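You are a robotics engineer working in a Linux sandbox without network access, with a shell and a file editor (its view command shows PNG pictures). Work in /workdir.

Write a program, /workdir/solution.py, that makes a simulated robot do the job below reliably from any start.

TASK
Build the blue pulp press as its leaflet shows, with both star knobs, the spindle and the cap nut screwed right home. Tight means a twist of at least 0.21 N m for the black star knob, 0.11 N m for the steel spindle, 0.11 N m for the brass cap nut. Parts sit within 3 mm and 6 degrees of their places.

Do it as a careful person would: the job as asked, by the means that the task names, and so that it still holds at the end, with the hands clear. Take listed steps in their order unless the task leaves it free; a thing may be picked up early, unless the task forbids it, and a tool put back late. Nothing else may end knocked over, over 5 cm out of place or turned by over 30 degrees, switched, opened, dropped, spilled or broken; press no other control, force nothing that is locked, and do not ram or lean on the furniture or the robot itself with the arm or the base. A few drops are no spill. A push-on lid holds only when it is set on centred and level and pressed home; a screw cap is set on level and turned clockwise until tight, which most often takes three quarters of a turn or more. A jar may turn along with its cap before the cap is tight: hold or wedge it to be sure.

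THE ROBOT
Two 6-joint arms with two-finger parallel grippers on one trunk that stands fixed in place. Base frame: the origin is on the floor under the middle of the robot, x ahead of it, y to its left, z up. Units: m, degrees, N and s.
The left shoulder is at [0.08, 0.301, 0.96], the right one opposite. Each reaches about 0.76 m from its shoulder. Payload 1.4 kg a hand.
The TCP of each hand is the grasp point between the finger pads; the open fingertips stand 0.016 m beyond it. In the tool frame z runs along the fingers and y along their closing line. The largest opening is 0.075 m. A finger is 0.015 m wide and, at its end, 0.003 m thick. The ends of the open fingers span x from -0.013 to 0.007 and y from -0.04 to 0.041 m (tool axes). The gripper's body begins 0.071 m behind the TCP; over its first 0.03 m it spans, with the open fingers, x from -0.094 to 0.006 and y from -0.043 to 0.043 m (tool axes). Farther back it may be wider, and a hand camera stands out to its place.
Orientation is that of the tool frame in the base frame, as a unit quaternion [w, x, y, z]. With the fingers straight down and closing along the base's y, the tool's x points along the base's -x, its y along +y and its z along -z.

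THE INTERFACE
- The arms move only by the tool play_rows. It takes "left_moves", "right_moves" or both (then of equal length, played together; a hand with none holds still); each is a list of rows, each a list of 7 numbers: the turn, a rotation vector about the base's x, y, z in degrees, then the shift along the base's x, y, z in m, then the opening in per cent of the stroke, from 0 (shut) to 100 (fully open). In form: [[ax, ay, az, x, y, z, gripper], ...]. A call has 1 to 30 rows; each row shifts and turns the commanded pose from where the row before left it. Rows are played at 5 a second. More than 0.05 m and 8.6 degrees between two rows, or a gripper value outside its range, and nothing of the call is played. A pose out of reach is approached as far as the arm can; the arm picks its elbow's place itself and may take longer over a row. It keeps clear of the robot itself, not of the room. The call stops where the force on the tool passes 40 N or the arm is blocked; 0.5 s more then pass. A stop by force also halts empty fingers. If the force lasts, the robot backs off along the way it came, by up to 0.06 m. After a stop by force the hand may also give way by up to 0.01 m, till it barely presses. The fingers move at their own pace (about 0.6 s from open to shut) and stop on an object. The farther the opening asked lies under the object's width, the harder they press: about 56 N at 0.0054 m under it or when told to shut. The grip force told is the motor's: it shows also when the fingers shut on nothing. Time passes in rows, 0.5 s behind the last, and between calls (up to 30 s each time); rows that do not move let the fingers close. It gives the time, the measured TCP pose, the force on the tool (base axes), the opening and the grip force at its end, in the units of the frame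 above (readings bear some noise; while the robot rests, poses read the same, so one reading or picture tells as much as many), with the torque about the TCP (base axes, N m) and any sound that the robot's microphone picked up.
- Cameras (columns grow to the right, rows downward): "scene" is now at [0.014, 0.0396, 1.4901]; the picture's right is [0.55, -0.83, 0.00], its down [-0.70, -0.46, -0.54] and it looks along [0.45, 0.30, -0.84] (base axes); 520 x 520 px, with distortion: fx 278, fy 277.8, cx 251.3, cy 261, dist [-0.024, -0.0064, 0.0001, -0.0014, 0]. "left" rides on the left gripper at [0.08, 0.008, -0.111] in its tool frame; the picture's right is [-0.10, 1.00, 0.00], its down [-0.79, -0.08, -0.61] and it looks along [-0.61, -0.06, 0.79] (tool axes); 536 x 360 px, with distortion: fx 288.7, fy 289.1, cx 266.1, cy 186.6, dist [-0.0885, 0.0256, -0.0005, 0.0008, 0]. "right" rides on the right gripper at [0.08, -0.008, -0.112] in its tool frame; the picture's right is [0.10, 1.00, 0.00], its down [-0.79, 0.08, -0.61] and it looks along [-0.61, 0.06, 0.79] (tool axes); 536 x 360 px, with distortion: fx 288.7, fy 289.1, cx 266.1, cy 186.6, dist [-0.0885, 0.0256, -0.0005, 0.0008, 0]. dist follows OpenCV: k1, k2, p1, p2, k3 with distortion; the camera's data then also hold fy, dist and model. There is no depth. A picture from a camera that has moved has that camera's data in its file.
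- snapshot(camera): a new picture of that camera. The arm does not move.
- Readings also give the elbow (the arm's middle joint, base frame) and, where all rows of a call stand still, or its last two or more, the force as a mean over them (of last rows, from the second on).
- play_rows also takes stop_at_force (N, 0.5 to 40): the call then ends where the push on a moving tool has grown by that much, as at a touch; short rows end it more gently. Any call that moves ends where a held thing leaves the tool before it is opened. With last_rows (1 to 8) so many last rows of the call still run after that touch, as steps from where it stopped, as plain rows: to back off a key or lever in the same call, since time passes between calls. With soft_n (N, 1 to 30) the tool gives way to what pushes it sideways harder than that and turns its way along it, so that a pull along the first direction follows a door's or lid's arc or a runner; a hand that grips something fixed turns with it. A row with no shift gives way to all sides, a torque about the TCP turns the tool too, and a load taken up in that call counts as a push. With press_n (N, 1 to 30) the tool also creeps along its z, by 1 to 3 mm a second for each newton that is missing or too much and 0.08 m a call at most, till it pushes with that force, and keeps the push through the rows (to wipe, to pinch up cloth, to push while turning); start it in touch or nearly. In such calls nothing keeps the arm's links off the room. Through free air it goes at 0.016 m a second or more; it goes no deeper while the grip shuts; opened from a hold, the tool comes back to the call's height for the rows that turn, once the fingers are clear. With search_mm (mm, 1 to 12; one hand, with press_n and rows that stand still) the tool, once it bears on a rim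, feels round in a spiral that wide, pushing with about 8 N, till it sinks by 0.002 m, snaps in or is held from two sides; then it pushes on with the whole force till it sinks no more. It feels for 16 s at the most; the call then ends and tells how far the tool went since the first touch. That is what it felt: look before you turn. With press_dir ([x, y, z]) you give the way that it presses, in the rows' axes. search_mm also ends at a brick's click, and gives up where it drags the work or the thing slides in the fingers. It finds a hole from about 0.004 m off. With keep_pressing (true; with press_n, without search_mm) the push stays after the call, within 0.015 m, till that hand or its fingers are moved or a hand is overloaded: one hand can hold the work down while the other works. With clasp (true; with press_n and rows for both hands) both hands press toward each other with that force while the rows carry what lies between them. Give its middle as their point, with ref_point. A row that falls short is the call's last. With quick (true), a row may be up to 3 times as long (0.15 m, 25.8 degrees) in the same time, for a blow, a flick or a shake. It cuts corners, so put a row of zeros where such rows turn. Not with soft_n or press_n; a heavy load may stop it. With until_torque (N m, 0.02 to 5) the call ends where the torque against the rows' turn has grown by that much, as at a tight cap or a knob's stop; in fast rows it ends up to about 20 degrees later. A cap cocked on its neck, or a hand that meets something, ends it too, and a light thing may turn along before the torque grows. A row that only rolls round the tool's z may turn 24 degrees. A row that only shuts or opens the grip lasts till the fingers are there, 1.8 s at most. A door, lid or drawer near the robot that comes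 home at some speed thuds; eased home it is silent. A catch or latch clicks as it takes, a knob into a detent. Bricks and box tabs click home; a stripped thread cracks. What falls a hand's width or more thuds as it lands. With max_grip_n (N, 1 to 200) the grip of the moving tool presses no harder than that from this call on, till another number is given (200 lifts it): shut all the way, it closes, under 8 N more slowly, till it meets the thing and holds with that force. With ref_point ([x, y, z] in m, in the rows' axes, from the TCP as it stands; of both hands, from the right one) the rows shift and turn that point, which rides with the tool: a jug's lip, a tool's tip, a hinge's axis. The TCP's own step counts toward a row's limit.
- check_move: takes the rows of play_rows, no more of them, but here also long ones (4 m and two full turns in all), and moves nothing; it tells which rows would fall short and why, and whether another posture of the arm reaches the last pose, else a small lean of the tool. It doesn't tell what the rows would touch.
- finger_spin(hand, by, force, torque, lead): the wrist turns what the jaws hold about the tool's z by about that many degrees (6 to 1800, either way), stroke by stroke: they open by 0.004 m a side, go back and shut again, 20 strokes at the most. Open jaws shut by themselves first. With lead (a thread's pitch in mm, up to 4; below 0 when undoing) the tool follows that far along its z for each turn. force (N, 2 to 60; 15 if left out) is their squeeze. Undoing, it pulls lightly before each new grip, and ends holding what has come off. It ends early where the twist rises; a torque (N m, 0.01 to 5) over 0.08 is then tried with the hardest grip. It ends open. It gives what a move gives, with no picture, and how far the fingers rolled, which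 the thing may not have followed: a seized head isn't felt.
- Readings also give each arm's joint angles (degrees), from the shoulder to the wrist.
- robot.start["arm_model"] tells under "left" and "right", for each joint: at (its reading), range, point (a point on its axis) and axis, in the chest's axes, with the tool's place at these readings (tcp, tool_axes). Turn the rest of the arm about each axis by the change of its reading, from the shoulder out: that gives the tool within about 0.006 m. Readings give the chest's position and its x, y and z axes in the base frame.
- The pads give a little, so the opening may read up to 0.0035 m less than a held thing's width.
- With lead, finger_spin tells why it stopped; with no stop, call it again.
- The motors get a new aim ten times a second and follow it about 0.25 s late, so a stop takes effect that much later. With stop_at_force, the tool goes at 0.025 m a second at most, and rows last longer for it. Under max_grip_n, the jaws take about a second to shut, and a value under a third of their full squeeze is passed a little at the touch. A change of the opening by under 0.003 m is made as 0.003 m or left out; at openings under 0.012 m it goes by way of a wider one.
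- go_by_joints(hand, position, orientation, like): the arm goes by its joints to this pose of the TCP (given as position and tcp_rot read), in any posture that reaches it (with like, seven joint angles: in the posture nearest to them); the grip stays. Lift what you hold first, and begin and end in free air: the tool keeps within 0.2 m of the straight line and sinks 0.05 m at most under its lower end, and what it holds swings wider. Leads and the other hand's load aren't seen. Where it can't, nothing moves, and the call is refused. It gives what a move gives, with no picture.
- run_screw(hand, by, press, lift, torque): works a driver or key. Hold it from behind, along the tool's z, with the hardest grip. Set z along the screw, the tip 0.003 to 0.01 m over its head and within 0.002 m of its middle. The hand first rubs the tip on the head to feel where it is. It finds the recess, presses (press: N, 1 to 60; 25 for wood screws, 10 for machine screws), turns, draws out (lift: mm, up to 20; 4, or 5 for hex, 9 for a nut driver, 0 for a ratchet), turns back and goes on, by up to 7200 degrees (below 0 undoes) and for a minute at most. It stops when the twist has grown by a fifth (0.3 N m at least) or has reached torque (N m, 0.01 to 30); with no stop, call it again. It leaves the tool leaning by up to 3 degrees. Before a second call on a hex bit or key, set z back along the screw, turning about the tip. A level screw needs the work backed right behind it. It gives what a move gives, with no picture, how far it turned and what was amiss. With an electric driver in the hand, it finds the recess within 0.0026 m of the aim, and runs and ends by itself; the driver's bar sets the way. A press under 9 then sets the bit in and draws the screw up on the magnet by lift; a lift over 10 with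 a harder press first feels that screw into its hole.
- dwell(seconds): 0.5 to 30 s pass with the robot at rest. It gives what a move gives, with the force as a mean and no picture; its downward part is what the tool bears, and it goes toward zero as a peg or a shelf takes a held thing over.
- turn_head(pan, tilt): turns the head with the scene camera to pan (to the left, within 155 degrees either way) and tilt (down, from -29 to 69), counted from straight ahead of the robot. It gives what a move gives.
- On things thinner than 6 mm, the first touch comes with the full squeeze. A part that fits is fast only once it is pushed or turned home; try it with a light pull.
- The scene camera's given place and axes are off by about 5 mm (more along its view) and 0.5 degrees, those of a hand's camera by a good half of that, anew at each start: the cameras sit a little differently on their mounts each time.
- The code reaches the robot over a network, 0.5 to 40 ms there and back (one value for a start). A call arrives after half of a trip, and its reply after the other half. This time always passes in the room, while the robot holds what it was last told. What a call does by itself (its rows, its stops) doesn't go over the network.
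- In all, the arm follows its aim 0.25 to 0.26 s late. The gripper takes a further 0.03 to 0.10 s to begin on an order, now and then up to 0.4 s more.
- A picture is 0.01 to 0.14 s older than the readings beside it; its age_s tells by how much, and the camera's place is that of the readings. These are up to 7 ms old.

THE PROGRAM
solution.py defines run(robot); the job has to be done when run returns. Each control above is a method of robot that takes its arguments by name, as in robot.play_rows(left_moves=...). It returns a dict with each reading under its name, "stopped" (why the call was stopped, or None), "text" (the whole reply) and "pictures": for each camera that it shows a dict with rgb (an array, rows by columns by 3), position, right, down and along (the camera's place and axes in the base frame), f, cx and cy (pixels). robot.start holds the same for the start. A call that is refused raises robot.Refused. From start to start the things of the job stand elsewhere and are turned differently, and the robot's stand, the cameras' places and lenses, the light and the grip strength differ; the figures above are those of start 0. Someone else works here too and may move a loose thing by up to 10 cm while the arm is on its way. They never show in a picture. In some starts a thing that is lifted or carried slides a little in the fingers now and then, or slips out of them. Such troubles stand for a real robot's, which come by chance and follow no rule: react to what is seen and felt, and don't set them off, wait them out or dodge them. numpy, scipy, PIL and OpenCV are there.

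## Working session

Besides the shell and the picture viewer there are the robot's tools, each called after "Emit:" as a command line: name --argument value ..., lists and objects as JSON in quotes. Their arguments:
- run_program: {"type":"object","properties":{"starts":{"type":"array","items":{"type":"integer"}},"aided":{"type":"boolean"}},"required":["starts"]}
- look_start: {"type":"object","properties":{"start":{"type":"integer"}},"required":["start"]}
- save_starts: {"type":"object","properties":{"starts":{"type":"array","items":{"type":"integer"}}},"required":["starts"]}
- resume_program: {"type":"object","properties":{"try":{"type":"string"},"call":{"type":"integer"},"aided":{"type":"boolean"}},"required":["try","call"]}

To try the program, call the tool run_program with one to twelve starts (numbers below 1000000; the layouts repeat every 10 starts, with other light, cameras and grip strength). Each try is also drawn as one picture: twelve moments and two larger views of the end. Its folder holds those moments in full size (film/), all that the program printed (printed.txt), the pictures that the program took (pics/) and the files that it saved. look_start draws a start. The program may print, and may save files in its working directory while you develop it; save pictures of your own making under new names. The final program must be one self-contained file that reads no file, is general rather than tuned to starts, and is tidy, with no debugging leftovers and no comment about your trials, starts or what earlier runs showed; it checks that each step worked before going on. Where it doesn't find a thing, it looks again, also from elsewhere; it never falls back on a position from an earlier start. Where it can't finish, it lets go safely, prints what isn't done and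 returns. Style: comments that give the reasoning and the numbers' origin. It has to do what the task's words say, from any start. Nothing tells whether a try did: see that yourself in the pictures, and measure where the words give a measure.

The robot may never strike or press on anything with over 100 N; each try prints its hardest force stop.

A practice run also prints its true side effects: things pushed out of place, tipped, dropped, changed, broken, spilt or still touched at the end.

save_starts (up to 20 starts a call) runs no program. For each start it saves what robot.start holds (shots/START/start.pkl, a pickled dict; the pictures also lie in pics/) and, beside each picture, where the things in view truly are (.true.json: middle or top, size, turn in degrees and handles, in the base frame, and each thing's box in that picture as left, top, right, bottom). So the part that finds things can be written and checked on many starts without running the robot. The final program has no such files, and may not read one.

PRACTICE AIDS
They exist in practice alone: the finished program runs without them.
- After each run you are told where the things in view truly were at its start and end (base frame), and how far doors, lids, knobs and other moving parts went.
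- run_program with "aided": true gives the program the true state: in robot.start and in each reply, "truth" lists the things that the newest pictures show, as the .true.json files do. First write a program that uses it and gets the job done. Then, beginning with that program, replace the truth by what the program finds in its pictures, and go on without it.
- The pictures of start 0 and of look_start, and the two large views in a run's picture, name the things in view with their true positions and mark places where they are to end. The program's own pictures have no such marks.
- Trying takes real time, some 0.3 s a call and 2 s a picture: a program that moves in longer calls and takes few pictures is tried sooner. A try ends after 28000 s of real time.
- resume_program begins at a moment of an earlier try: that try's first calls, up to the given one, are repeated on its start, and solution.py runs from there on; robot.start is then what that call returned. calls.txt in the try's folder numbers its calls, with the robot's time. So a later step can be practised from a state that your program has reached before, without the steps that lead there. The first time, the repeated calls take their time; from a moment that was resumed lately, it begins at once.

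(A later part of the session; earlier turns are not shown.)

```bash
cd /workdir && cat src/50_arm.py src/60_room.py
```

```text
# ----------------------------------------------------------------------- moving an arm

class Mishap(Exception):
    """A step went wrong in a way that a fresh attempt may put right."""


class Halted(Mishap):
    """The robot has ended a move early."""


class Lost(Mishap):
    """A thing has to be looked for before the next attempt."""

    def __init__(self, thing, why):
        super().__init__(why)
        self.thing = thing


class Arm:
    """One arm, driven joint by joint.

    The robot follows rows of tool poses, but its errors belong to the joints: each reads a
    fixed angle wrong (`offset`) and trails its aim by its friction, and the whole arm sits a
    little askew on the trunk (`stand`). So all motion is planned in true joint angles, and
    the aim leads each moving joint by the lag that it will have.
    """

    PLAY = np.array([0.18, 0.06, 0, 0.03, 0.09, 0.07])      # a link trails its motor by this
    SCATTER = np.array([0.04, 0.1, 0.1, 0.35, 0.25, 0.2])   # of a joint's smallest moves

    def __init__(self, robot, name):
        self.robot, self.name, self.side = robot, name, SIDES[name]
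        self.offset, self.held, self.gripped = np.zeros(6), None, 0
        self.stand = self.usual_stand = np.eye(4)
        self.learnt = np.zeros((2, 6))      # lag beyond the usual, going down and going up
        self.way, self.reading, self.trail = np.ones(6), 0, 0
        self.read(robot.start)
        self.aim, self.asked = self.reading, WIDEST
        self.mount = inverse(self.hand.T) @ camera_pose(robot.start["pictures"][name])

    def read(self, reply):
        w, x, y, z = reply[self.name + "_tcp_rot"]
        T = pose(Rotation.from_quat([x, y, z, w]).as_matrix(), reply[self.name + "_position"])
        before, self.reading = self.reading, joints_for(self.side, T)
        self.trail = np.clip(self.trail + self.reading - before, -self.PLAY, self.PLAY)
        self.opening = max(reply[self.name + "_grip_width"], 0)
        self.twist = reply[self.name + "_moment"][2]    # against a clockwise turn, from above
        self.renew()

    def renew(self):
        """A new frame for the hand, so that earlier pictures keep theirs."""
        self.q = self.reading + self.offset - self.trail
        self.hand = Frame(self.pose(self.q))
        if self.held:
            self.held.parent = self.hand

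    def believe(self):
        """Keeps, for the moves near here, what a picture has shown of the hand's pose."""
        self.stand = self.hand.T @ inverse(tool_pose(self.side, self.q))

    def pose(self, q):
        return self.stand @ tool_pose(self.side, q)

    def joints(self, T):
        return joints_for(self.side, inverse(self.stand) @ T)

    def balls(self, q, *riders):
        centres, radii = arm_balls(self.side, q, *riders)
        return carried(self.stand, centres), radii

    def leeway(self, q):
        return leeway(q - self.offset)

    def lead(self, q, way, push=np.zeros(6)):
        """Degrees by which the aim must lead joints that move `way` (1, -1, or 0 to rest in
        the middle of their friction). The shoulder's friction grows with the reach. `push`
        is a twist and a force to bear on the work, besides the weight of what is held."""
        T = self.pose(q)
        reach = norm((T[:3, 3] - shoulder(self.side))[:2])
        friction = np.array([0.45, 0.3 + 2.4 * reach, 1.0, 0.8, 0.85, 0.8])
        if self.held:
            weight = np.array([0, 0, PARTS[self.held.name].weight])
            lever = carried(T @ self.held.local, self.held.shape.centre) - T[:3, 3]
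            push = push + np.r_[np.cross(lever, weight), weight]
        effort = jacobian(self.side, q).T @ np.r_[push[:3], np.degrees(push[3:])] / STIFFNESS
        learnt = self.learnt.mean(0) + way * (self.learnt[1] - self.learnt[0]) / 2
        return way * (friction + self.PLAY) + learnt + effort

    def play(self, aims, rest=0, **options):
        """Sends aims (joint angles as read) as rows, split to stay within a row's limits."""
        grip, rows = 100 * self.asked / WIDEST, []
        aims = attainable(np.reshape(aims, (-1, 6)))
        poses = tool_pose(self.side, np.array([self.aim, *aims]))
        for step in gap(poses[:-1], poses[1:]) if len(aims) else ():
            n = 1 + int(max(norm(step[:3]) / 8.55, norm(step[3:]) / 0.049))
            rows += [[*(step / n), grip]] * n
        rows += [[0] * 6 + [grip]] * rest
        calls = -(-len(rows) // 30)
        for i in range(calls):
            part = rows[i * len(rows) // calls:(i + 1) * len(rows) // calls]
            reply = self.robot.play_rows(**{self.name + "_moves": part}, **options)
            self.read(reply)
            if reply["stopped"] or "out of reach" in reply["text"]:
                self.rebase()
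                raise Halted(f"the {self.name} arm {reply['stopped'] or 'fell short'}")
        if len(aims):
            self.aim = aims[-1]

    def rebase(self):
        """Rows count from the robot's own aim, which isn't known after a call that ended
        early. A move by the joints, to where the arm is anyway, sets it anew."""
        self.aim = attainable(self.reading + self.lead(self.q, np.zeros(6)))
        T = tool_pose(self.side, self.aim)
        x, y, z, w = Rotation.from_matrix(T[:3, :3]).as_quat()
        try:
            self.read(self.robot.go_by_joints(hand=self.name, position=T[:3, 3].tolist(),
                                              orientation=[w, x, y, z]))
        except self.robot.Refused:
            self.aim = self.reading

    def aims_along(self, path, push=np.zeros(6)):
        """The aims for a path of true angles. Friction holds a joint best that has under 0.1
        degrees to go in all, if its aim leaves it in peace."""
        aims, reached, way = [], self.q, np.zeros(6)
        for q in path:
            moves = np.abs(q - reached) > np.where((q - reached) * way > 0, 0, 0.1)
            way = np.where(moves, np.sign(q - reached), way)
            reached = np.where(moves, q, reached)
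            aims.append(np.where(way, reached - self.offset, self.reading)
                        + self.lead(q, way, push))
        self.way = way
        return aims

    def paced(self, corners, pace):
        """Rows through the corners that start and end gently. At a pace of 1 the fastest
        row takes the hand 35 mm or turns a joint 7 degrees."""
        Q = np.array([self.q, *corners])
        steps = np.diff(Q, axis=0)
        travel = [norm(jacobian(self.side, q + d / 2)[3:] @ d) for q, d in zip(Q, steps)]
        cost = np.maximum(np.array(travel) / 0.035, np.abs(steps).max(1) / 7) / pace + 1e-6
        run = np.r_[0, np.cumsum(cost)]
        rows = np.arange(4 + int(run[-1])) + 0.5
        done = np.cumsum(np.minimum(np.minimum(rows / 3, rows[::-1] / 4), 1))
        return np.stack([np.interp(run[-1] * done / done[-1], run, q) for q in Q.T], 1)

    def move(self, corners, pace=1.0, free=True, rest=3, push=np.zeros(6)):
        """Moves through joint angles. In free air, what is left over teaches the lags."""
        path = self.paced(corners, pace)
        lately = path[-1] - (path[-5] if len(path) > 4 else self.q)
        self.play(self.aims_along(path, push), rest)
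        if free:
            self.learn(path[-1], lately * self.way > 0.4, 0.5)

    def relax(self):
        """Puts the aims in the middle of the joints' friction, where nothing creeps."""
        self.play([self.reading + self.lead(self.q, np.zeros(6))])

    def learn(self, goal, joints, gain):
        miss = np.clip(goal - self.q, -1, 1) * joints
        self.learnt[(self.way > 0).astype(int), np.arange(6)] += gain * miss
        self.learnt = self.learnt.clip(-1.5, 1.5)

    def trim(self, goal, slack, point=np.zeros(3), tries=12):
        """Nudges the tool's `point` to within `slack` (a twist) of its place at the pose
        `goal`. A joint sticks and then jumps, so only those move whose gain outweighs their
        scatter (which grows by a fifth of the step), and from rest they are first aimed a
        little short. Returns what is left, in units of the slack."""
        subsets = np.array(list(itertools.product((False, True), repeat=6)))
        way, short = np.zeros(6), np.zeros(6)
        for tried in range(tries + 1):
            here = self.hand.T @ shift(*point)
            miss = gap(here, goal @ shift(*point)) / slack
            if np.abs(miss).max() < 1 or tried == tries:
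                break
            J = jacobian(self.side, self.q, here[:3, 3]) / slack[:, None]
            lever, Js = norm(J.T), J * subsets[:, None]
            Jt = np.swapaxes(Js, 1, 2)
            moves = np.linalg.solve(Jt @ Js + np.diag((0.2 * lever) ** 2), Jt @ miss[:, None])[..., 0]
            cost = (norm(moves @ J.T - miss) ** 2
                    + norm(lever * np.hypot(subsets * self.SCATTER, 0.2 * moves)) ** 2)
            step = moves[1 + cost[1:].argmin()]
            going_on, way = np.sign(step) == way, np.sign(step)
            rested = self.reading + self.lead(self.q, 0.75 * way) + 0.7 * step
            creep = self.aim + way * np.maximum(0.8 * np.abs(step), 0.06 + short)
            before = self.q
            self.play([np.where(going_on & (way != 0), creep, rested)], 2)
            short = np.where((self.q - before) * way < 0.05, 0.08, 0)
        self.relax()
        return np.abs(miss).max()

    def sunk(self, q, depth, point):
        """The angles q with the shoulder moved so far that the tool's `point` is lower."""
        rate = jacobian(self.side, q, carried(self.pose(q), point))[5, 1]
        return q - [0, depth / rate, 0, 0, 0, 0]

    def sink(self, depth, point):
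        """The last millimetres down are left to the shoulder, while friction holds the other
        joints: that way nothing jumps aside."""
        self.move([self.sunk(self.q, depth, point)], 0.05, free=False)

    def line(self, goal):
        """Joint angles along a straight line from here to a tool pose."""
        twist = gap(self.hand.T, goal)
        n = 2 + int(max(norm(twist[3:]) / 0.01, norm(twist[:3]) / 4))
        return self.joints(nudged(self.hand.T, np.outer(np.linspace(0, 1, n)[1:], twist)))

    def rise(self, height, pace=0.3):
        """Straight up, as far as the joints allow."""
        path = self.line(shift(z=height) @ self.hand.T)
        path = path[np.cumprod(self.leeway(path) > -2) > 0]
        if len(path):
            self.move(path, pace, free=False)

    def grip(self, opening, force=200):
        self.asked = min(opening, WIDEST)
        self.play([], 1, max_grip_n=force)

    def riders(self, opening=None):
        """Balls for the fingers and for what they hold, in the tool's frame."""
        balls = finger_balls(self.opening if opening is None else opening)
        if self.held:
            skin = carried(self.held.local, self.held.shape.skin)
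            balls = np.r_[balls, np.c_[skin, np.zeros(len(skin))]]
        return balls


def camera_pose(picture):
    axes = np.array([picture["right"], picture["down"], picture["along"]]).T
    return squared(pose(axes, picture["position"]))


# ------------------------------------------------------------ finding a way through the room

ROOMY = 0.025       # clearance on the way: at speed the hand strays by a good centimetre
PARKED = np.array([0, -35, 100, 80, 90, 0.0])   # folded over the shoulder, out of all views


class Room:
    """What stands where, and how the arms get about between it."""

    def __init__(self, robot):
        self.robot = robot
        self.arms = [Arm(robot, name) for name in SIDES]
        self.head = Frame(camera_pose(robot.start["pictures"]["scene"]))
        self.things, self.clutter, self.fences = [], None, []
        self.table = 0.74           # a usual table; the first pictures measure it
        self.floor = ROD_TOP * MM   # till it is surveyed, things this high may stand anywhere
        self.dice = np.random.default_rng(0)

    def note(self, *what):
        pass

    def other(self, arm):
        return self.arms[arm is self.arms[0]]

    def look(self, arm=None):
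        """A picture from an arm's hand, or else from the head."""
        name = arm.name if arm else "scene"
        picture = self.robot.snapshot(camera=name)["pictures"][name]
        return View(picture, Frame(arm.mount, arm.hand) if arm else self.head,
                    *self.in_the_way(arm))

    def in_the_way(self, looking):
        hands, balls = [TRUNK], [np.zeros((0, 4))]
        for arm in self.arms:
            hands.append(Thing("hand", hand_shape(arm.opening), np.eye(4), arm.hand))
            if arm is not looking:
                centres, radii = arm.balls(arm.q)
                balls.append(np.c_[centres, radii + 3 * MM])
        return hands, np.concatenate(balls)

    def clearance(self, arm, Q, riders, ignore=(), alone=False):
        """The room round the arm at each of the joint angles Q, up to ROOMY."""
        centres, radii = arm.balls(Q, riders)
        P, r = centres.reshape(-1, 3), np.tile(radii, len(Q))
        room = np.minimum(P[:, 2] - self.table - self.floor - r, ROOMY)
        for thing in self.things + [TRUNK]:
            if thing is not arm.held and thing not in ignore:
                T, shape = thing.T, thing.shape
                near = norm(P - carried(T, shape.centre)) < shape.radius + r + room
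                if near.any():
                    room[near] = np.minimum(
                        room[near], shape.distance(carried(inverse(T), P[near])) - r[near])
        for outward, bottles, wall in self.fences:
            out = P @ outward + r
            over = P[:, 2] - r - self.table - 0.1
            room = np.minimum(room, np.minimum(wall - out, np.maximum(bottles - out, over)))
        if self.clutter:
            low = P[:, 2] - r < self.clutter.maxes[2] + ROOMY
            room[low] = np.minimum(room[low], self.clutter.query(
                P[low], distance_upper_bound=0.08)[0] - r[low] - 5 * MM)
        if not alone:
            # 20 mm more for the other arm, or the robot would take avoiding action itself.
            other = self.other(arm)
            C, R = other.balls(other.q, finger_balls(other.opening)[::3])
            near = (np.abs(P - P.clip(C.min(0), C.max(0))).max(1) < r + 0.09)
            room[near] = np.minimum(room[near], (cdist(P[near], C) - R).min(1) - r[near] - 0.02)
        return room.reshape(len(Q), -1).min(1)

    def route(self, arm, goal, roomy):
        """Corners of a clear path to the joint angles `goal`, or None. Detours are drawn at
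        random, upwards and towards the shoulder only: no picture vouches for the far side."""
        riders, ends = arm.riders(), np.array([arm.q, goal])
        tips = arm.pose(ends)[:, :3, 3]
        tight = self.clearance(arm, ends, riders)

        def clear(Q):
            # Near an end in a tight spot, the room has only to grow with the distance.
            away = cdist(arm.pose(Q)[:, :3, 3], tips)
            need = np.minimum((tight - 3 * MM + 12 * roomy * np.maximum(away - 0.03, 0)).min(1), roomy - MM)
            return self.clearance(arm, Q, riders) >= need

        def passable(a, b):
            n = 3 + int(np.abs(b - a) @ [0.5, 0.5, 0.4, 0.25, 0.2, 0.15] / 0.7)
            Q = np.linspace(a, b, n)
            return clear(Q[2::5]).all() and clear(Q).all()

        def shortest(Q):
            Q = np.r_[ends, Q]
            length, checked = cdist(*[Q * [1, 1, 0.8, 0.5, 0.4, 0.3]] * 2) + 3, set()
            while (before := dijkstra(length, indices=0, return_predecessors=True)[1])[1] >= 0:
                nodes = [1]
                while nodes[0] != 0:
                    nodes.insert(0, before[nodes[0]])
                for a, b in zip(nodes, nodes[1:]):
                    if (a, b) not in checked and not passable(Q[a], Q[b]):
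                        length[a, b] = length[b, a] = np.inf
                        break
                    checked.add((a, b))
                else:
                    return list(Q[nodes[1:]])
            return None

        if passable(*ends):
            return [goal]
        n = 400
        T = arm.pose(ends[0] + self.dice.uniform(-0.6, 1.6, (n, 1)).clip(0, 1) * (ends[1] - ends[0]))
        swing = turn("z", bearing(T[:, :3, 3] - shoulder(arm.side)))[:, :3, :3]
        step = self.dice.uniform([-1, -0.4, -0.1], [0.1, 0.4, 1], (n, 3))
        step *= self.dice.uniform(0.03, 0.3, (n, 1))
        T[:, :3, 3] += (swing @ step[..., None])[..., 0]
        over_ends = shift(z=np.array([0.03, 0.06, 0.1, 0.14, 0.18]))[:, None] @ arm.pose(ends)
        Q = arm.joints(np.r_[over_ends.reshape(-1, 4, 4), T])
        Q = Q[arm.leeway(Q) > 4]
        Q = Q[clear(Q)]
        folded = [PARKED + [q[0], 0, 0, 0, 0, 0] for q in ends]
        return shortest(Q[:24]) or shortest(np.r_[Q[:60], folded])

    def travel(self, arm, goal, insist=True):
        """Goes to the joint angles `goal`, the slower the less room there is. Tells whether
        there was a way."""
        arm.stand = arm.usual_stand
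        arm.renew()
        corners = arm.leeway(goal) > 0 and self.route(arm, goal, ROOMY)
        if not corners and insist and self.park(self.other(arm)):
            corners = self.route(arm, goal, ROOMY)
        if not corners and (insist or goal is PARKED):
            corners = arm.leeway(goal) > -2 and self.route(arm, goal, ROOMY / 2)
        if not corners and insist:
            raise Mishap(f"no clear way for the {arm.name} arm")
        for corner in corners or ():
            Q = np.linspace(arm.q, corner, 13)[1:]
            pace = np.clip(self.clearance(arm, Q, arm.riders()) / ROOMY, 0.3, 0.7 if arm.held else 1)
            last = corner is corners[-1] and goal is not PARKED
            arm.move(Q, pace, free=last, rest=3 * last)
        return bool(corners)

    def park(self, arm):
        """Folds an arm away; tells whether it moved."""
        return np.abs(arm.q - PARKED).max() > 5 and self.travel(arm, PARKED, insist=False)

    def draw_back(self, rise=0.04):
        """Lifts any hand that is close to something."""
        for arm in self.arms:
            if self.clearance(arm, arm.q[None], arm.riders())[0] < ROOMY - MM:
                arm.rise(rise)

    def vantages(self, arm, target, near, far, n=12000):
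        """Random clear joint angles from which the hand's camera faces a point, with the
        cameras' poses. The point lies above the fingertips in the picture, or between them."""
        draw = lambda low, high: self.dice.uniform(low, high, n)
        heading = bearing(target - shoulder(arm.side)) + draw(-80, 80)
        T = (turn("z", heading) @ turn("y", -draw(-20, 65)) @ turn("x", draw(-15, 15)) @ DOWN)
        up = draw(-0.1, 0.45)
        ray = unit(np.c_[draw(-1, 1) * np.where(up > 0.25, 0.35, 0.08), -up, np.ones(n)])
        T[:, :3, 3] = target - (T @ arm.mount @ shift(*(ray.T * draw(near, far))))[:, :3, 3]
        Q = arm.joints(T)
        Q = Q[(arm.leeway(Q) > 6) & (Q[:, 1] > PARKED[1] - 10)][:400]
        Q = Q[self.clearance(arm, Q, arm.riders()) >= ROOMY - MM] if len(Q) else Q
        return Q, arm.pose(Q) @ arm.mount

    def share_in_view(self, arm, cameras, P):
        """For each pose of a hand's camera, the share of the points that it would show past
        its own fingers. The picture spans 40 degrees to each side and 30 upwards."""
        C = carried(inverse(cameras), P).reshape(-1, 3)
        shown = (np.abs(C[:, :2]) < C[:, 2:] * [0.85, 0.58]).all(1)
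        shown[shown] = ~hand_shape(arm.opening).hides(carried(arm.mount, C[shown]), arm.mount[:3, 3])
        return shown.reshape(len(cameras), -1).mean(1)
```

```bash
cd /workdir && cat src/70_survey.py
```

```text
# ------------------------------------------------------ getting to know robot and table

def persistent(look):
    """A look that is cut short is tried twice more; its vantage is drawn anew each time."""
    @functools.wraps(look)
    def again(self, *args, **options):
        for _ in range(2):
            try:
                return look(self, *args, **options)
            except Halted as mishap:
                print(f"{mishap}; looking from elsewhere".capitalize())
                self.draw_back()
        return look(self, *args, **options)
    return again


class Survey(Room):
    """Finds the base, measures the robot's own errors against it, then finds the parts."""

    def find_base(self):
        pan, tilt = self.robot.start["head pan, tilt"]
        for more in (0, 25, -25):
            if more:
                self.robot.turn_head(pan=pan + more, tilt=tilt)
            view = self.look()
            chart = Chart([view], shift(0.48, 0, self.table), (0.8, 1.4))
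            for T in chart.candidates("base", np.eye(4), range(-180, 180, 5), 3):
                base = Thing("base", SHAPES["base"], T)
                found = fit([view], [base], [base], {base: spread((0, 0, 3), (5, 5, 10))},
                            (4, 3, 3, 2, 2))[0]
                if found[base] > 0.5 and chart.colour_share(base, []) > 0.6:
                    self.base, self.things, self.table = base, [base], T[2, 3]
                    self.guess = base.T
                    self.fence_in(carried(base.T, [[-0.35, 0, 0], [0.35, 0, 0]]))
                    return view
        raise Mishap("the base is nowhere to be seen")

    def fence_in(self, P):
        """Only the room between the parts and the arms is known to be free. To the sides of
        it there may be bottles (0.1 m high), and farther out a wall."""
        self.fences = []
        for outward in np.outer((-1, 1), self.base.T[:3, 0]):
            parts = (P @ outward).max()
            parked = [arm.balls(PARKED, finger_balls(WIDEST)) for arm in self.arms]
            arms = max((centres @ outward + radii).max() for centres, radii in parked)
            self.fences.append((outward, parts + 0.07, max(parts + 0.11, arms + 0.04)))

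    def fit_mount(self, arm, views):
        """The camera's true place on the hand, from where its pictures show the fingers."""
        camera, copies = Frame(arm.mount), [copy.copy(view) for view in views]
        for view in copies:
            view.camera, view.hands, view.balls = camera, [], view.balls[:0]
        fingers = Thing("fingers", finger_outlines(arm.side, arm.opening), np.eye(4))
        fit(copies, [fingers], [], {camera: spread(0.3, 4)}, (16, 16, 12, 12, 8, 8, 5, 5, 3, 2, 2))
        arm.mount = camera.T
        for view in views:
            seen_from = view.camera.T
            view.camera.local = arm.mount
            view.camera.parent.T = seen_from @ inverse(arm.mount)

    @persistent
    def sight_base(self, arm, visited):
        """Takes a picture of the whole base from a posture unlike those visited, and finds
        from it where the hand truly is. The readings may be 6 degrees off at first."""
        centre = carried(self.base.T, [0, -0.02, 0.04])
        Q, cameras = self.vantages(arm, centre, 0.22, 0.55)
        distance = norm(cameras[:, :3, 3] - centre)
        merit = self.share_in_view(arm, cameras, carried(self.base.T, self.base.shape.skin[::9]))
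        merit = merit ** 3 / distance ** 2
        if visited:
            merit *= cdist(Q * [2, 1, 1, 1, 1, 0.5], np.array(visited) * [2, 1, 1, 1, 1, 0.5]).min(1)
        self.travel(arm, Q[merit.argmax()])
        view, hand = self.look(arm), arm.hand
        right, down, along = view.camera.T[:3, :3].T
        eye, aim = view.eye - hand.T[:3, 3], centre - hand.T[:3, 3]
        for step, n in ((0.5, 12), (0.3, 3)):
            hunt([view], [self.base], self.things, hand, twist_grid(
                (turning(right, step, eye), n), (turning(down, step, eye), n),
                (turning(unit(aim - eye), 3 * step, eye), 2)))
        found, _, doubt = fit([view], [self.base], self.things, {hand: spread(2, 12)})
        return view, found[self.base], doubt[hand]

    def solve_offsets(self, sightings):
        """The arms' errors and the base's pose that explain all sightings of the base best.
        The sizes expected of them were measured against the level table; flexing leaves
        about 0.6 mm and 0.15 degrees that none of them explains."""
        taken = [(self.arms.index(arm), angles, inverse(self.base.T) @ view.camera.parent.T,
                  np.linalg.inv(np.linalg.cholesky(doubt + spread(0.15, 0.6) ** 2)))
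                 for arm, angles, view, doubt in sightings]

        def errors(x):
            offsets = x[:12].reshape(2, 6) * [1.3, 0.8, 0.8, 1.8, 1.8, 1.8]
            askew = x[12:24].reshape(2, 6) @ spread((0.4, 0.4, 0), (6, 6, 2)) - [0, 1.1, 0, 0, 0, 0]
            seats = [shift(*shoulder(arm.side)) for arm in self.arms]
            stands = [nudged(T, twist) @ inverse(T) for T, twist in zip(seats, askew)]
            return offsets, stands, nudged(self.guess, spread((0, 0, 1), (10, 10, 8))[:, 2:] @ x[24:])

        def misfit(x):
            offsets, stands, base = errors(x)
            return np.concatenate([x] + [
                weight @ gap(base @ seen, stands[i] @ tool_pose(self.arms[i].side, angles + offsets[i]))
                for i, angles, seen, weight in taken])

        x = least_squares(misfit, np.zeros(28), loss="soft_l1", f_scale=2).x
        offsets, stands, self.base.T = errors(x)
        self.table = self.base.T[2, 3]
        for (_, _, view, _), (_, _, seen, _) in zip(sightings, taken):
            view.camera.parent.T = self.base.T @ seen
        for arm, offset, stand in zip(self.arms, offsets, stands):
            arm.offset, arm.stand, arm.usual_stand = offset, stand, stand
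            arm.renew()
        return misfit(x)

    def calibrate(self):
        """Six good sightings for each arm; returns their pictures."""
        sightings = []
        for arm in self.arms:
            visited, views = [], []
            while len(views) < 6:
                if len(visited) == 12:
                    raise Mishap(f"the {arm.name} hand gets no clear picture of the base")
                view, found, doubt = self.sight_base(arm, visited)
                visited.append(arm.q)
                if found > 0.5:
                    views.append(view)
                    sightings.append((arm, arm.q - arm.offset, view, doubt))
                    self.fit_mount(arm, views)
                    self.solve_offsets(sightings)
            self.park(arm)
        return [view for _, _, view, _ in sightings]

    @persistent
    def glance(self, point, span=0.12, earlier=(), floor=ROD_TOP * MM):
        """A picture of the table for `span` round a point, from as near and as steeply above
        as the nearer arm gets, and from elsewhere than the `earlier` pictures. While parts
        are still unaccounted for, the arm stays `floor` over the table."""
        arm = min(self.arms, key=lambda a: norm(shoulder(a.side) - point))
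        self.park(self.other(arm))
        arm.asked, self.floor = WIDEST, min(self.floor, floor)
        Q, cameras = self.vantages(arm, point, 0.09 + 1.3 * span, 0.5, 30000)
        if len(Q) == 0:
            raise Mishap(f"the {arm.name} hand gets no view of the table")
        x, y = grid(*[np.linspace(-span, span, 7)] * 2)
        P, eyes = point + np.c_[x, y, 0 * x + 0.01], cameras[:, :3, 3]
        merit = self.share_in_view(arm, cameras, P) ** 2 * (eyes - point)[:, 2] / norm(eyes - point) ** 3
        for view in earlier:
            merit *= np.minimum(norm(unit(eyes - point) - unit(view.eye - point)), 0.6)
        best = np.argsort(-merit)[:30]
        merit = [merit[k] * in_sight(P, eyes[k], self.things, np.zeros((0, 4))).mean() ** 2 for k in best]
        self.travel(arm, Q[best[np.argmax(merit)]])
        return self.place_view(self.look(arm))

    def find_leaflet(self, views):
        """The board that carries the leaflet leans behind the press. Its drawings would pass
        for parts, and the hands must stay off it."""
        board = Thing("leaflet", SHAPES["leaflet"], self.base.T @ shift(y=0.2))
        known, back = [self.base, board], self.base.T[:3, 1]
        hunt(views, [board], known, board, twist_grid((sliding(back, 3), 30), (turning(UP, 0.7), 25)))
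        hunt(views, [board], known, board,
             twist_grid((sliding(board.T[:3, 0], 2), 100), (sliding(back, 2), 2)))
        if fit(views, [board], known, {board: spread((0, 0, 1), (5, 5, 0))}, (4, 3, 2))[0][board] > 0.5:
            self.things.append(board)

    def likeness(self, thing, views):
        """Lays a thing on the pictures that show it best; tells how well it fits them."""
        known = [t for t in self.things if t is not thing] + [thing]
        best = sorted(views, key=lambda v: -v.edges(thing, known)[3].sum())[:5]
        found, in_view, _ = fit(best, [thing], known, {thing: spread((0, 0, 8), (4, 4, 0))},
                                (4, 3, 2, 2))
        return found[thing] * (in_view[thing] > 15)

    def named(self, name):
        return [t for t in self.things if t.name == name]

    def vacant(self, thing):
        """Whether a thing could lie there: in front of the leaflet, and not inside another."""
        behind = any(carried(inverse(t.T), thing.T[:3, 3])[1] > 0.02 for t in self.named("leaflet"))
        return not behind and not any(overlap(thing, other) for other in self.things)

    def spot(self, name, chart):
        """The part that a chart shows, or None. Even a faint part shows over 0.43 of its
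        edges, and chance matches stay below that."""
        if name == "spindle":
            return self.spot_spindle(chart)
        guesses = [Thing(name, SHAPES[name], T)
                   for T in chart.candidates(name, np.eye(4), YAWS.get(name, [0]), 12)]
        matches = [(0.425, None)]
        for thing in list(filter(self.vacant, guesses))[:4]:
            merit = self.likeness(thing, chart.views) * min(chart.colour_share(thing, self.things) / 0.5, 1)
            matches += [(merit, thing)] * self.vacant(thing)
        self.note("spot", name, [m for m, _ in matches[1:]])
        return max(matches, key=lambda match: match[0])[1]

    def match_spindle(self, views, point, reach):
        """The spindle's best pose within `reach` mm of a point on the table, and its merit.
        It may lie on the table or on the holder's plate, or stand in the holder's socket."""
        x, y = grid(*[np.arange(-reach, reach + 1, 2) * MM] * 2)
        moves, poses = np.c_[x, y, 0 * x], shift(*point) @ turn("z", np.arange(0, 360, 6)) @ LYING
        for holder in self.named("holder"):
            on_plate = holder.shape.distance(carried(inverse(holder.T), point + moves + 3 * MM * UP)) < 0
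            moves[on_plate, 2] = 7.5 * MM
        sockets = [t.T @ at(y=52, z=10) for t in self.named("holder")]
        others, matches = [t for t in self.things if t.name != "spindle"], []
        for poses, moves in [(poses, moves)] + [(T[None], np.zeros((1, 3))) for T in sockets
                                                if norm(T[:3, 3] - point) < 0.04]:
            merits = sum(spindle_merits(view, others, poses, moves) for view in views)
            i, j = np.unravel_index(merits.argmax(), merits.shape)
            matches.append((merits[i, j], Thing("spindle", SHAPES["spindle"], shift(*moves[j]) @ poses[i])))
        return max(matches, key=lambda match: match[0])

    def spot_spindle(self, chart):
        """From afar it is no more than a glint. So the glints are ranked by the pictures at
        hand, and then looked at closely from two sides."""
        points = [(T @ inverse(LYING))[:3, 3]
                  for T in chart.candidates("spindle", LYING, range(0, 180, 6), 10)
                  if self.vacant(Thing("spindle", SHAPES["spindle"], T))]
        guesses, seen, best = [], [], (8, None)
        for point in points + [carried(t.T, [0, 0.052, 0]) for t in self.named("holder")]:
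            ring = point + Tube.ring(0.04, 0.015)[0][::10]
            views = sorted(chart.views, key=lambda v: v.shows(ring, self.things).mean() ** 2
                           * (point - v.eye)[2] / norm(v.eye - point) ** 3)
            guesses.append(self.match_spindle(views[:2], point, 24))
        self.note("glints", [round(m, 1) for m, _ in guesses])
        for _, guess in sorted(guesses, key=lambda guess: -guess[0]):
            point = spot_under(guess, self.table)
            if best[0] < 14 and len(seen) < 5 and all(norm(point - p) > 0.02 for p in seen):
                seen.append(point)
                views = [self.glance(point, 0.05, floor=0.075)]
                if self.match_spindle(views, point, 16)[0] > 2.5:
                    views.append(self.glance(point, 0.05, views, floor=0.075))
                merit, thing = self.match_spindle(views, point, 16)
                self.note("spindle", views, [thing], merit)
                if merit > best[0] and not any(overlap(thing, t) for t in self.things if t.name != "holder"):
                    best = merit, thing
        return best[1]

    def chart(self, views, origin, size, boldly=False):
        """What is known is left out of the pictures. But the spindle may lie on the holder,
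        and a part that is still missing may stand in front of the leaflet's drawings."""
        kept = ("holder", "leaflet") if boldly else ("holder",)
        return Chart(views, origin, size, [t for t in self.things if t.name not in kept])

    def find_clutter(self, views):
        """Other things on the table: where all pictures see a colour that no known part has."""
        chart = Chart(views, self.base.T, (1.3, 0.5), self.things)
        solid, points = True, [np.array([[0, 0, 0.0]])]
        for z in range(8, 140, 16):
            solid = solid & (chart.layer(z, "vivid").real > 0.8)
            i, j = np.nonzero(cv2.erode(np.uint8(solid), np.ones((3, 3)))[::2, ::2])
            points += [chart.place(2 * i, 2 * j, (z + more) * MM)[:, :3, 3] for more in (0, 16)]
        self.clutter = cKDTree(np.concatenate(points))

    def place_view(self, view):
        """Corrects a hand's picture by the things that are known."""
        known = [t for t in self.things if t.name not in ("leaflet", "spindle")]
        if known:
            hand, (right, down, _) = view.camera.parent, view.camera.T[:3, :3].T
            hunt([view], known, self.things, hand, twist_grid((sliding(right, 1.2), 5), (sliding(down, 1.2), 5)))
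            fit([view], known, self.things, {hand: spread(0.4, 3)}, (6, 4, 3, 2))
        return view

    def overview(self, earlier=()):
        """Pictures of the table on both sides of the press, and behind it if it's not the
        first time."""
        places = [(x, y) for x in (-0.25, 0.27) for y in (-0.1, 0.1)]
        if earlier:
            places = (places + [(-0.06, 0.1), (0.06, 0.1)]) + self.dice.uniform(-0.04, 0.04, (6, 2))
        return [self.glance(carried(self.base.T, [x, y, 0]), earlier=earlier[-6:]) for x, y in places]

    def find_again(self, thing):
        """Looks for a thing that has been moved or dropped: round its last place from two
        sides, then all over the table."""
        group = [t for t in self.things if thing in t.chain()]
        last, views = spot_under(thing, self.table), []
        self.things = [t for t in self.things if t not in group]
        try:
            for attempt in range(4):
                wide = attempt > 1
                views += self.overview(views) if wide else [self.glance(last, earlier=views)]
                region = (self.base.T, TABLE) if wide else (shift(*last), (0.34, 0.34))
                for boldly in (False, True):
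                    found = self.spot(thing.name, self.chart(views, *region, boldly))
                    self.note("again", views[-1:], [found or thing], bool(found))
                    if found:
                        thing.parent, thing.local = None, found.T
                        self.extent = np.r_[self.extent, [thing.T[:3, 3]]]
                        self.fence_in(self.extent)
                        return
            raise Mishap(f"the {thing.name} is nowhere to be seen")
        finally:
            self.things += group

    def survey(self):
        for arm in self.arms:
            self.park(arm)
        views = [self.find_base()] + self.calibrate()
        fit(views[:1], [self.base], self.things, {self.head: spread(0.5, 5)})
        views += self.overview()
        self.find_leaflet(views)
        for attempt in range(6):
            # Each round leaves out what the ones before have found: the faintest parts come last.
            for names in (("yoke", "holder", "ram", "wheel", "knob", "nut", "dish", "basket", "disc"),
                          ("cup", "pillar")):
                chart = self.chart(views, self.base.T, TABLE, boldly=attempt % 2)
                for name in names:
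                    for _ in range(self.lacking(name)):
                        self.things += filter(None, [self.spot(name, chart)])
            if not any(self.lacking(name) for name in PARTS if name != "spindle"):
                break
            if attempt % 2:
                views += self.overview(views)
        self.find_clutter(views)
        for attempt in range(3):
            if self.lacking("spindle"):
                views += self.overview(views) if attempt else []
                self.things += filter(None, [self.spot("spindle", self.chart(views, self.base.T, TABLE))])
        self.stake_out()
        return views

    def lacking(self, name):
        return (len(PARTS[name].seats) if name in PARTS else 1) - len(self.named(name))

    def stake_out(self):
        """Between the parts' places there is sure to be table to put things down on."""
        self.extent = np.array([t.T[:3, 3] for t in self.things if t.name != "leaflet"])
        x, y = grid(*[np.arange(-0.5, 0.5, 0.01)] * 2)
        P, sides = carried(self.base.T, np.c_[x, y, 0 * x]), ConvexHull(self.extent[:, :2]).equations
        self.bench = P[(P[:, :2] @ sides[:, :2].T + sides[:, 2]).max(1) < 0]
        self.fence_in(self.extent)
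        # The table's height is known better than any thing's place, hence the 4 mm.
        self.floor = -4 * MM


UP = np.array([0, 0, 1.0])
LYING = at(z=14.5) @ turn("y", 90) @ at(z=-45)      # the spindle, balanced on its collar
YAWS = dict(knob=range(0, 72, 12), dish=range(0, 360, 10), yoke=range(0, 180, 5),
            holder=range(0, 360, 5), base=range(0, 360, 5))
TABLE = (0.9, 0.48)     # the region round the press that is searched for parts


def spot_under(thing, table):
    return np.r_[carried(thing.T, thing.shape.centre)[:2], table]


def overlap(a, b):
    inside = b.shape.distance(carried(inverse(b.T) @ a.T, a.shape.skin)) < -1 * MM
    apart = norm(carried(a.T, a.shape.centre) - carried(b.T, b.shape.centre))
    return inside.mean() > 0.1 or (apart < 15 * MM and "holder" not in (a.name, b.name))
```

```bash
cd /workdir && cat src/75_planning.py src/85_screwing.py src/90_run.py
```

```text
# -------------------------------------------------------------------- choosing the grasps
# The press stands too far off for fingers that point straight down. So the hand is tilted
# about its closing line: the pads stay upright, and a part stays as level as it was taken.

PINCH = np.array([0, 0, 8 * MM])    # where the pads hold a part, in the tool's frame
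TIP = shift(z=0.016)                # the fingers' ends
SHAFT = 9.8 * MM                    # of the spindle, between its collar and its tip
SPINS = np.arange(0.0, 360, 7.5)


class Grasp(NamedTuple):
    unspun: np.ndarray      # the tool's pose in the part's frame
    width: float

    def tool(self, spin):
        return turn("z", spin) @ self.unspun

    def gape(self, spare):
        return min(self.width + (spare / 2 if self.width == SHAFT else spare), WIDEST)


@functools.cache
def grasps(name):
    """All ways to hold a part, and a table over them and the spins about the part's axis
    of how good they are: 0 where the hand would meet the part short of its pads."""
    part, pinch = PARTS[name], shift(*-PINCH)
    found = [Grasp(at(z=part.pinch) @ turn("y", -tilt) @ DOWN @ pinch, part.width * MM)
             for tilt in range(-180, 180, 5)]
    if name == "spindle":
        # Where it lies across the reach, the fingertips take its collar by the two faces.
        found += [Grasp(at(16, z=45) @ turn("y", -90) @ turn("z", roll) @ pinch, 16 * MM)
                  for roll in (90, -90)]
        # Its shaft may be within reach where the collar is not.
        found += [Grasp(at(z=68) @ turn("y", -tilt) @ DOWN @ at(z=-11), SHAFT)
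                  for tilt in range(-70, -15, 5)]
    good = np.zeros((len(found), len(SPINS)))
    for row, grasp in zip(good, found):
        balls = np.r_[finger_balls(grasp.width + 4 * MM), body_balls(1)[3]]
        P = carried(grasp.tool(SPINS), balls[:, :3]).reshape(-1, 3)
        row[:] = (SHAPES[name].distance(P).reshape(len(SPINS), -1) > balls[:, 3]).all(1)
        row *= 1 if grasp.width == part.width * MM else 0.5 if grasp.width == SHAFT else 0.9
    return found, good


class Carry(NamedTuple):
    """One pick and place: the spins are about the part's axis, at its start and its goal."""
    arm: Arm
    grasp: Grasp
    spin: float
    spin_there: float
    origin: np.ndarray      # where the part is taken from
    stop: np.ndarray        # a resting place on the way, or None for the part's seat


class Planner(Survey):

    setbacks = 0        # with each one the choice gets more random, so as not to repeat it

    def ease(self, arm, tools, opening, rises, thing):
        """How comfortably an arm reaches tool poses, and those `rises` above them: 0 where
        it can't, and 1 with 15 degrees to each joint's limit and 8 mm round the hand."""
        Q = arm.joints(shift(z=np.array(rises))[:, None] @ tools)
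        ease = np.clip((arm.leeway(Q).min(0) - 2) / 13, 0, 1)
        for q in Q:
            if ease.any():
                room = self.clearance(arm, q[ease > 0], finger_balls(opening), [thing], alone=True)
                ease[ease > 0] = np.minimum(ease[ease > 0], np.clip((room - MM) / (7 * MM), 0, 1))
        return ease

    def holds(self, thing, T, rise=0.05, spare=0.018):
        """The ease of a part's grasps at the pose T: a table over arms, grasps and spins."""
        found, good = grasps(thing.name)
        tools = T @ np.array([grasp.tool(SPINS) for grasp in found])
        # A tilt of 25 degrees reaches well and leaves the camera a good view. Pads that lean
        # by over 30 degrees can't get round a lying part, but for a shaft that has room under it.
        good = good * (1 - (155 - lean(tools)) ** 2 / 8000) * (lean(tools) > 105)
        good *= np.abs(tools[..., 2, 1]) < [[0.8 * (lean(T) > 45) if g.width == SHAFT else 0.5] for g in found]
        table = np.zeros((len(self.arms),) + good.shape)
        for ease, arm in zip(table, self.arms):
            for gape in {grasp.gape(spare) for grasp in found}:
                chosen = (good > 0) & np.array([[grasp.gape(spare) == gape] for grasp in found])
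                ease[chosen] = good[chosen] * self.ease(arm, tools[chosen], gape, (0, rise / 2, rise), thing)
        return table * self.dice.uniform(1 - min(0.25 * self.setbacks, 0.8), 1, table.shape[:2] + (1,))

    def resting_places(self, thing):
        """Poses in which a part could be put down for a new grasp: among the places where
        the parts first lay, the free one that is handiest for each arm, and for both."""
        P = self.bench
        room = np.min([t.shape.distance(carried(inverse(t.T), P + [0, 0, 5 * MM]))
                       for t in self.things if t is not thing], 0) - thing.shape.radius
        away = np.array([norm((P - shoulder(arm.side))[:, :2]) for arm in self.arms])
        rest = LYING if thing.name == "spindle" else np.eye(4)
        yaws = np.arange(0.0, 360, 30) if thing.name in ("spindle", "dish", "yoke") else np.zeros(1)
        places = []
        for distance in (*away, away.max(0)):
            merit = np.minimum(room, 0.07) - 0.5 * np.abs(distance - 0.35) - 9 * (room < 0.012)
            if merit.max() > -1:
                places += list(shift(*P[merit.argmax()]) @ turn("z", yaws) @ rest)
        return places

    def plan(self, thing, seat, begun=None, early=False):
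        """The next carry towards a part's seat, or None if no hand gets at the part. It ends
        on the table if it's too `early` for the part, or if it was `begun` and went wrong."""
        part, found = PARTS[thing.name], grasps(thing.name)[0]
        period = len(SPINS) // part.turns if part.turns else 1

        def kept(table):
            # A part keeps its grasp through a carry, but for the spins that look alike.
            return neighbourly(table).reshape(-1, len(SPINS) // period, period)

        def link(a, b):
            return np.sqrt(a.max(1) * b.max(1))

        start = kept(self.holds(thing, thing.T))
        goal, stop = kept(self.holds(thing, seat.T, part.entry * MM + 0.03, 0.008)), None
        direct = -1 if begun or early else link(start, goal).max()
        if begun:
            held = np.zeros((len(self.arms), len(found), len(SPINS)))
            held[self.arms.index(begun.arm), [g is begun.grasp for g in found], SPINS == begun.spin] = 1
            start = kept(held)
        if direct < 0.45 and start.any():
            places = self.resting_places(thing) + ([begun.origin] if begun else [])
            tables = [kept(self.holds(thing, T)) for T in places]
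            onward = [link(a, goal).max() for a in tables]
            onward = [max(onward[i], *[0.6 * min(link(a, b).max(), more) for b, more in zip(tables, onward)])
                      for i, a in enumerate(tables)]
            merit = [0.6 * np.sqrt(link(start, a).max() * more) for a, more in zip(tables, onward)]
            self.note("staging", direct, max(merit, default=0), max(onward, default=0))
            if max(merit, default=0) > direct:
                goal, stop = tables[np.argmax(merit)], places[np.argmax(merit)]
        merit = link(start, goal)
        if not merit.any() or (stop is None and direct < 0):
            return None
        row, column = np.unravel_index(merit.argmax(), merit.shape)
        spins = [SPINS[table[row, :, column].argmax() * period + column] for table in (start, goal)]
        self.note("plan", thing.name, merit.max(), row // len(found), row % len(found) * 5 - 180, *spins, stop is None)
        return Carry(self.arms[row // len(found)], found[row % len(found)], *spins,
                     begun.origin if begun else thing.T, stop)

    def plan_rake(self, thing):
        """For a part that lies too far off to be pinched: an arm, and the poses of its shut
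        fingertips (from the part's origin) at the start and the end of a stroke that draws
        the part nearer. With the hand rolled on its side, its camera stays off the table."""
        centre, n = carried(thing.T, thing.shape.centre), 60000
        arm = min(self.arms, key=lambda a: norm(shoulder(a.side) - centre))
        heading, skin = bearing(centre - shoulder(arm.side)), carried(thing.T, thing.shape.skin)
        draw = lambda low, high: self.dice.uniform(low, high, n)
        balls, options = finger_balls(0), []

        def apart(P, other=thing):
            return other.shape.distance(carried(inverse(other.T), P.reshape(-1, 3))).reshape(P.shape[:-1])

        for aside in (0, -25, 25, -50, 50):
            pull = -0.045 * turn("z", heading + aside)[:3, 0]
            tips = centre + 1.2 * thing.shape.radius * np.c_[draw(-1, 1), draw(-1, 1), np.zeros(n)]
            tips[:, 2] = self.table + draw(3, 15) * MM      # low, so that nothing topples
            tips = tips[(apart(tips) > 4 * MM) & (apart(tips + np.outer([0.2, 0.3, 0.4], pull)[:, None]).min(0) < 0)]
            swept = np.r_[skin + pull / 2, skin + pull]
            if not len(tips) or min(apart(swept, t).min() for t in self.things if t is not thing) < 0:
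                continue
            T = (shift(*self.dice.choice(tips, n).T) @ turn("z", heading + draw(-50, 50))
                 @ turn("y", -draw(30, 75)) @ DOWN @ turn("z", draw(-115, 115)))
            # The hand ends steeper than it began, so that the wrist stays where it is.
            ends = nudged(T, np.r_[18 * turn("z", heading)[:3, 1], pull])
            over = shift(z=top(thing) - self.table + 0.015) @ T
            stages = np.array([over, T, nudged(T, gap(T, ends) / 2), ends]) @ inverse(TIP)
            stages = stages[:, arm.leeway(arm.joints(stages)).min(0) > 2]
            room = (apart(carried(stages[1], balls[:30, :3])) - balls[:30, 3]).min(1)
            stages = stages[:, room > MM][:, :600]
            if stages.size:
                room = np.min([self.clearance(arm, Q, balls, [thing], True) for Q in arm.joints(stages)], 0)
                # It runs straightest when the fingers are in line with its middle.
                tips = (stages[1] @ TIP)[:, :3, 3]
                merit = (np.minimum(room, 8 * MM) - (room < 2 * MM) - 0.3 * (tips[:, 2] - self.table)
                         - 0.2 * np.abs(np.cross(tips - centre, unit(pull))[:, 2]))
                eased = self.holds(thing, shift(*pull) @ thing.T).max()
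                options.append((merit.max() + 0.02 * eased - 1e-4 * abs(aside), stages[1::2, merit.argmax()]))
        merit, stroke = max(options, key=lambda option: option[0], default=(-1, None))
        return (arm, *(shift(*-thing.T[:3, 3]) @ stroke)) if merit > -0.5 else None

    def plan_strokes(self, thing, seat):
        """The arm, the grasp and the run of spins that turn a part best. A long stroke saves
        regrips, but its ends must not be awkward."""
        table = self.holds(thing, seat.T, PARTS[thing.name].thread * MM + 0.03, 0.012)
        worst, best = table, (0,)
        for n in range(1, 19):
            worst = np.minimum(worst, np.roll(table, n, -1))
            merit = np.minimum(worst, 0.55) * n / (n + 4) + 0.05 * worst
            if merit.max() > best[0]:
                best = (merit.max(), n, *np.unravel_index(merit.argmax(), merit.shape))
        if not best[0]:
            raise Mishap(f"no hand can turn the {thing.name}")
        _, n, side, row, first = best
        self.note("strokes", thing.name, best[0], side, row * 5 - 180, SPINS[first], n * 7.5)
        return self.arms[side], grasps(thing.name)[0][row], SPINS[first] - SPINS[:n + 1]


def top(thing):
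    return carried(thing.T, thing.shape.skin)[:, 2].max()


def neighbourly(ease):
    """Prefers the middle of a range of good spins."""
    return np.where(ease > 0, 0.6 * ease + 0.4 * np.mean(
        [np.roll(ease, k, -1) for k in range(-4, 5)], 0), 0)


# ------------------------------------------------------------------------------ screwing
# The tilted hand swings round the part's axis, lets go, swings back and grips again.

LIGHT_GRIP, FIRM_GRIP = 15, 45      # N; the first slips at about 0.2 N m and so can't strip a thread
DOWNWARD = np.array([0, 0, 0, 0, 0, -2.0])      # N, to let a thread catch
WRIST_FRICTION = 0.28   # N m: the most that the twist reads while a part turns freely
WIND_UP = 0.045         # N m for each degree that the aim runs ahead of a part that is stuck


class Screwing(Handling):

    def screw(self, thing, seat):
        """Runs a part down in quick, light strokes. Within the pictures' error of its seat,
        or where it stops sinking, it is turned step by step with a firm grip till it's tight."""
        part = PARTS[thing.name]
        pitch, limit = part.pitch * MM, WRIST_FRICTION + 1.5 * part.tight
        arm, grasp, spins = self.plan_strokes(thing, seat)
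        self.surround(arm, thing, grasp, spins[0] - bearing((inverse(seat.T) @ thing.T)[:3, 0]), 0.014)

        def path(spins, pitch=0):
            axis = pose(seat.T[:3, :3], thing.T[:3, 3])
            return arm.joints(axis @ shift(z=pitch * (spins - spins[0]) / 360) @ grasp.tool(spins))

        def spin():
            middle = spins.mean()
            return middle + bearing((inverse(seat.T) @ arm.hand.T @ inverse(grasp.tool(middle)))[:3, 0])

        bias, stalled, turned, unseen, seen = np.zeros(6), False, 0, 0, height(thing, seat)
        while True:
            if turned > 360 * (part.thread / part.pitch + 4):
                raise Mishap(f"the {thing.name} turns and turns")
            to_go = 360 * (height(thing, seat) - 0.4 * MM) / pitch
            firm = stalled or to_go < 30
            arm.grip(0, FIRM_GRIP if firm else LIGHT_GRIP)
            if abs(arm.opening - part.width * MM) > 5 * MM:
                raise Mishap(f"the fingers missed the {thing.name}")
            start = aim = spin()
            try:
                if not firm:
                    end = max(spins[-1], start - to_go)
                    arm.move(path(np.linspace(start, end, len(spins)), pitch), 1.2, False, 2, DOWNWARD)
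                while firm and aim > spins[-1] and (arm.twist < limit or aim == start):
                    aim -= np.clip((limit + 0.05 - max(arm.twist, 0)) / WIND_UP, 2, 8)
                    arm.play(arm.aims_along(path(np.array([start, aim]), pitch)[1:], DOWNWARD), 2)
                    self.note("step", start - aim, start - spin(), arm.twist)
                resisted = arm.twist > (limit if firm else WRIST_FRICTION + 0.1)
                tight = firm and resisted
            except Halted:
                resisted, tight = True, False       # the part has forced the fingers off it
            angle = start - spin()
            self.note("stroke", firm, resisted, angle, arm.twist, arm.opening, height(thing, seat))
            drop = min(pitch * angle / 360, max(height(thing, seat), 0))
            thing.T = thing.T @ shift(z=-drop) @ turn("z", -angle)
            turned, unseen = turned + max(angle, 30), unseen + max(angle, 30)
            if resisted:
                arm.relax()
            arm.grip(grasp.gape(0.014))
            if not tight:
                Q = path(np.linspace(spin(), spins[0], len(spins)))
                arm.move(Q + np.outer(np.linspace(0, 1, len(Q)), bias), 1.2, False, 1)
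                bias += 0.5 * (Q[-1] - arm.q).clip(-1, 1)
            stalled = firm or resisted
            if resisted or unseen > 300:
                arm.play([], 2)
                thing.T = seat.T @ shift(z=height(thing, seat)) @ turn("z", bearing((inverse(seat.T) @ thing.T)[:3, 0]))
                if self.eye_on(arm, thing, 1) < 0.25:
                    raise Lost(thing, f"the {thing.name} is no longer on its thread")
                self.note("high", gap(seat.T, thing.T))
                sunk, seen = seen - height(thing, seat), height(thing, seat)
                stalled = resisted or (seen < 2 * MM and sunk < 0.4 * pitch * unseen / 360)
                unseen = 0
            if tight:
                break
            ready = arm.pose(path(spins[:1])[0])
            if np.abs(gap(arm.hand.T, ready) / FAIR).max() > 2.2:
                arm.trim(ready, FAIR * [1, 1, 2, 1.6, 1.6, 0.6], PINCH, 4)
        arm.rise(0.045)
        self.check_seat([arm], thing, seat, 0)


# ------------------------------------------------------------------------------- the job

class Job(Screwing):

    def __init__(self, robot):
        super().__init__(robot)
        self.placed, self.started, self.missing, self.carry = [], [], [], None

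    def order(self):
        """The parts and their seats, in the order of the leaflet."""
        hosts = {"base": self.base}
        for name, part in PARTS.items():
            if self.lacking(name):
                raise Mishap(f"a {name} is nowhere to be seen")
            # Of two like parts, each goes to the rod on its own side.
            alike = sorted(self.named(name), key=lambda t: t.T[:3, 3] @ self.base.T[:3, 0])
            for thing, place in zip(alike, part.seats):
                yield thing, Frame(place, hosts[part.host])
                hosts[name] = thing

    def hemmed_in(self, steps):
        """The parts that no hand will get at with ease, once the press has grown to their turn."""
        places, found = {thing: thing.local for thing, _ in steps}, []
        for thing, seat in steps:
            found += [thing] * int(self.holds(thing, thing.T).max() < 0.12)
            thing.local = seat.T
        for thing, place in places.items():
            thing.local = place
        return found

    def build(self):
        steps = list(self.order())
        awkward = self.hemmed_in(steps)
        for thing, seat in steps:
            if thing in awkward:
                self.persevere(lambda: thing not in self.hemmed_in(steps) or self.fetch(thing, seat),
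                               thing, seat, 5)
        for thing, seat in steps:
            if not self.persevere(lambda: self.advance(thing, seat), thing, seat, 12):
                raise Mishap(f"the {thing.name} could not be fitted")
            self.placed.append(thing.name)

    def persevere(self, step, thing, seat, tries):
        """Repeats a step till it reports success, starting afresh after each mishap."""
        trouble, self.setbacks = None, 0
        for _ in range(tries):
            try:
                if trouble:
                    self.recover(seat)
                    trouble = None
                if step():
                    return True
            except Mishap as mishap:
                trouble, self.setbacks = mishap, self.setbacks + 1
                print(f"{mishap}; trying again".capitalize())
                self.note("mishap", mishap)
                if isinstance(mishap, Lost) and mishap.thing not in self.missing:
                    self.missing.append(mishap.thing)
        if trouble:
            self.recover(seat)
        return False

    def fetch(self, thing, seat):
        """Moves a part to a handier place before its turn. Tells whether that is all that
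        can be done for it now."""
        self.carry = self.plan(thing, seat, early=True)
        if self.carry:
            self.take(thing, self.carry)
            self.set_down(self.carry)
            return True
        stroke = self.plan_rake(thing)
        if stroke:
            self.rake(thing, *stroke)
        return not stroke

    def advance(self, thing, seat):
        """One carry, and the screwing if it was the last. Tells whether the part is home."""
        if thing not in self.started:
            self.carry = self.plan(thing, seat)
            if self.carry is None:
                stroke = not thing.parent and self.plan_rake(thing)
                if not stroke:
                    raise Lost(thing, f"no hand gets at the {thing.name}")
                self.rake(thing, *stroke)
                return False
            self.take(thing, self.carry)
            if self.carry.stop is not None:
                self.set_down(self.carry)
                return False
            self.insert(self.carry, seat)
            self.started.append(thing)
        if PARTS[thing.name].thread:
            self.screw(thing, seat)
        return True

    def recover(self, seat):
        """Frees the hands, and looks for whatever is not where it was thought to be."""
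        for arm in self.arms:
            thing, rise = arm.held, 0.04
            if thing:
                arm.play([], 4)     # fingers that have lost their part take a moment to shut
            if thing and arm.opening < arm.gripped / 2:
                thing.attach(None)
                arm.held = None
                self.missing += [thing] * (thing not in self.missing)
            elif thing and norm(gap(thing.T, seat.T)[3:5]) < 0.02:
                rise = max(PARTS[thing.name].entry * MM + 0.02 - height(thing, seat), 0.01)
            if not arm.held and arm.asked == 0:
                arm.grip(arm.opening + 0.012)
            if self.clearance(arm, arm.q[None], arm.riders())[0] < ROOMY - MM:
                arm.rise(rise)
        for arm in self.arms:
            if arm.held:
                self.park(self.other(arm))
                try:
                    self.check_hold(arm)
                except Mishap:
                    self.missing += [arm.held] * (arm.held not in self.missing)
                aside = self.plan(arm.held, seat, self.carry)
                if aside is None:
                    raise Mishap(f"there is no room to put the {arm.held.name} down")
                self.set_down(aside)
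        while self.missing:
            thing = self.missing[0]
            self.find_again(thing)
            self.started = [t for t in self.started if t is not thing]
            self.missing.pop(0)

    def finish(self):
        for arm in self.arms:
            self.park(arm)


def run(robot):
    job = Job(robot)
    try:
        job.survey()
        job.build()
    except (Mishap, robot.Refused) as trouble:
        print(f"Gave up: {trouble}")
    job.finish()
```

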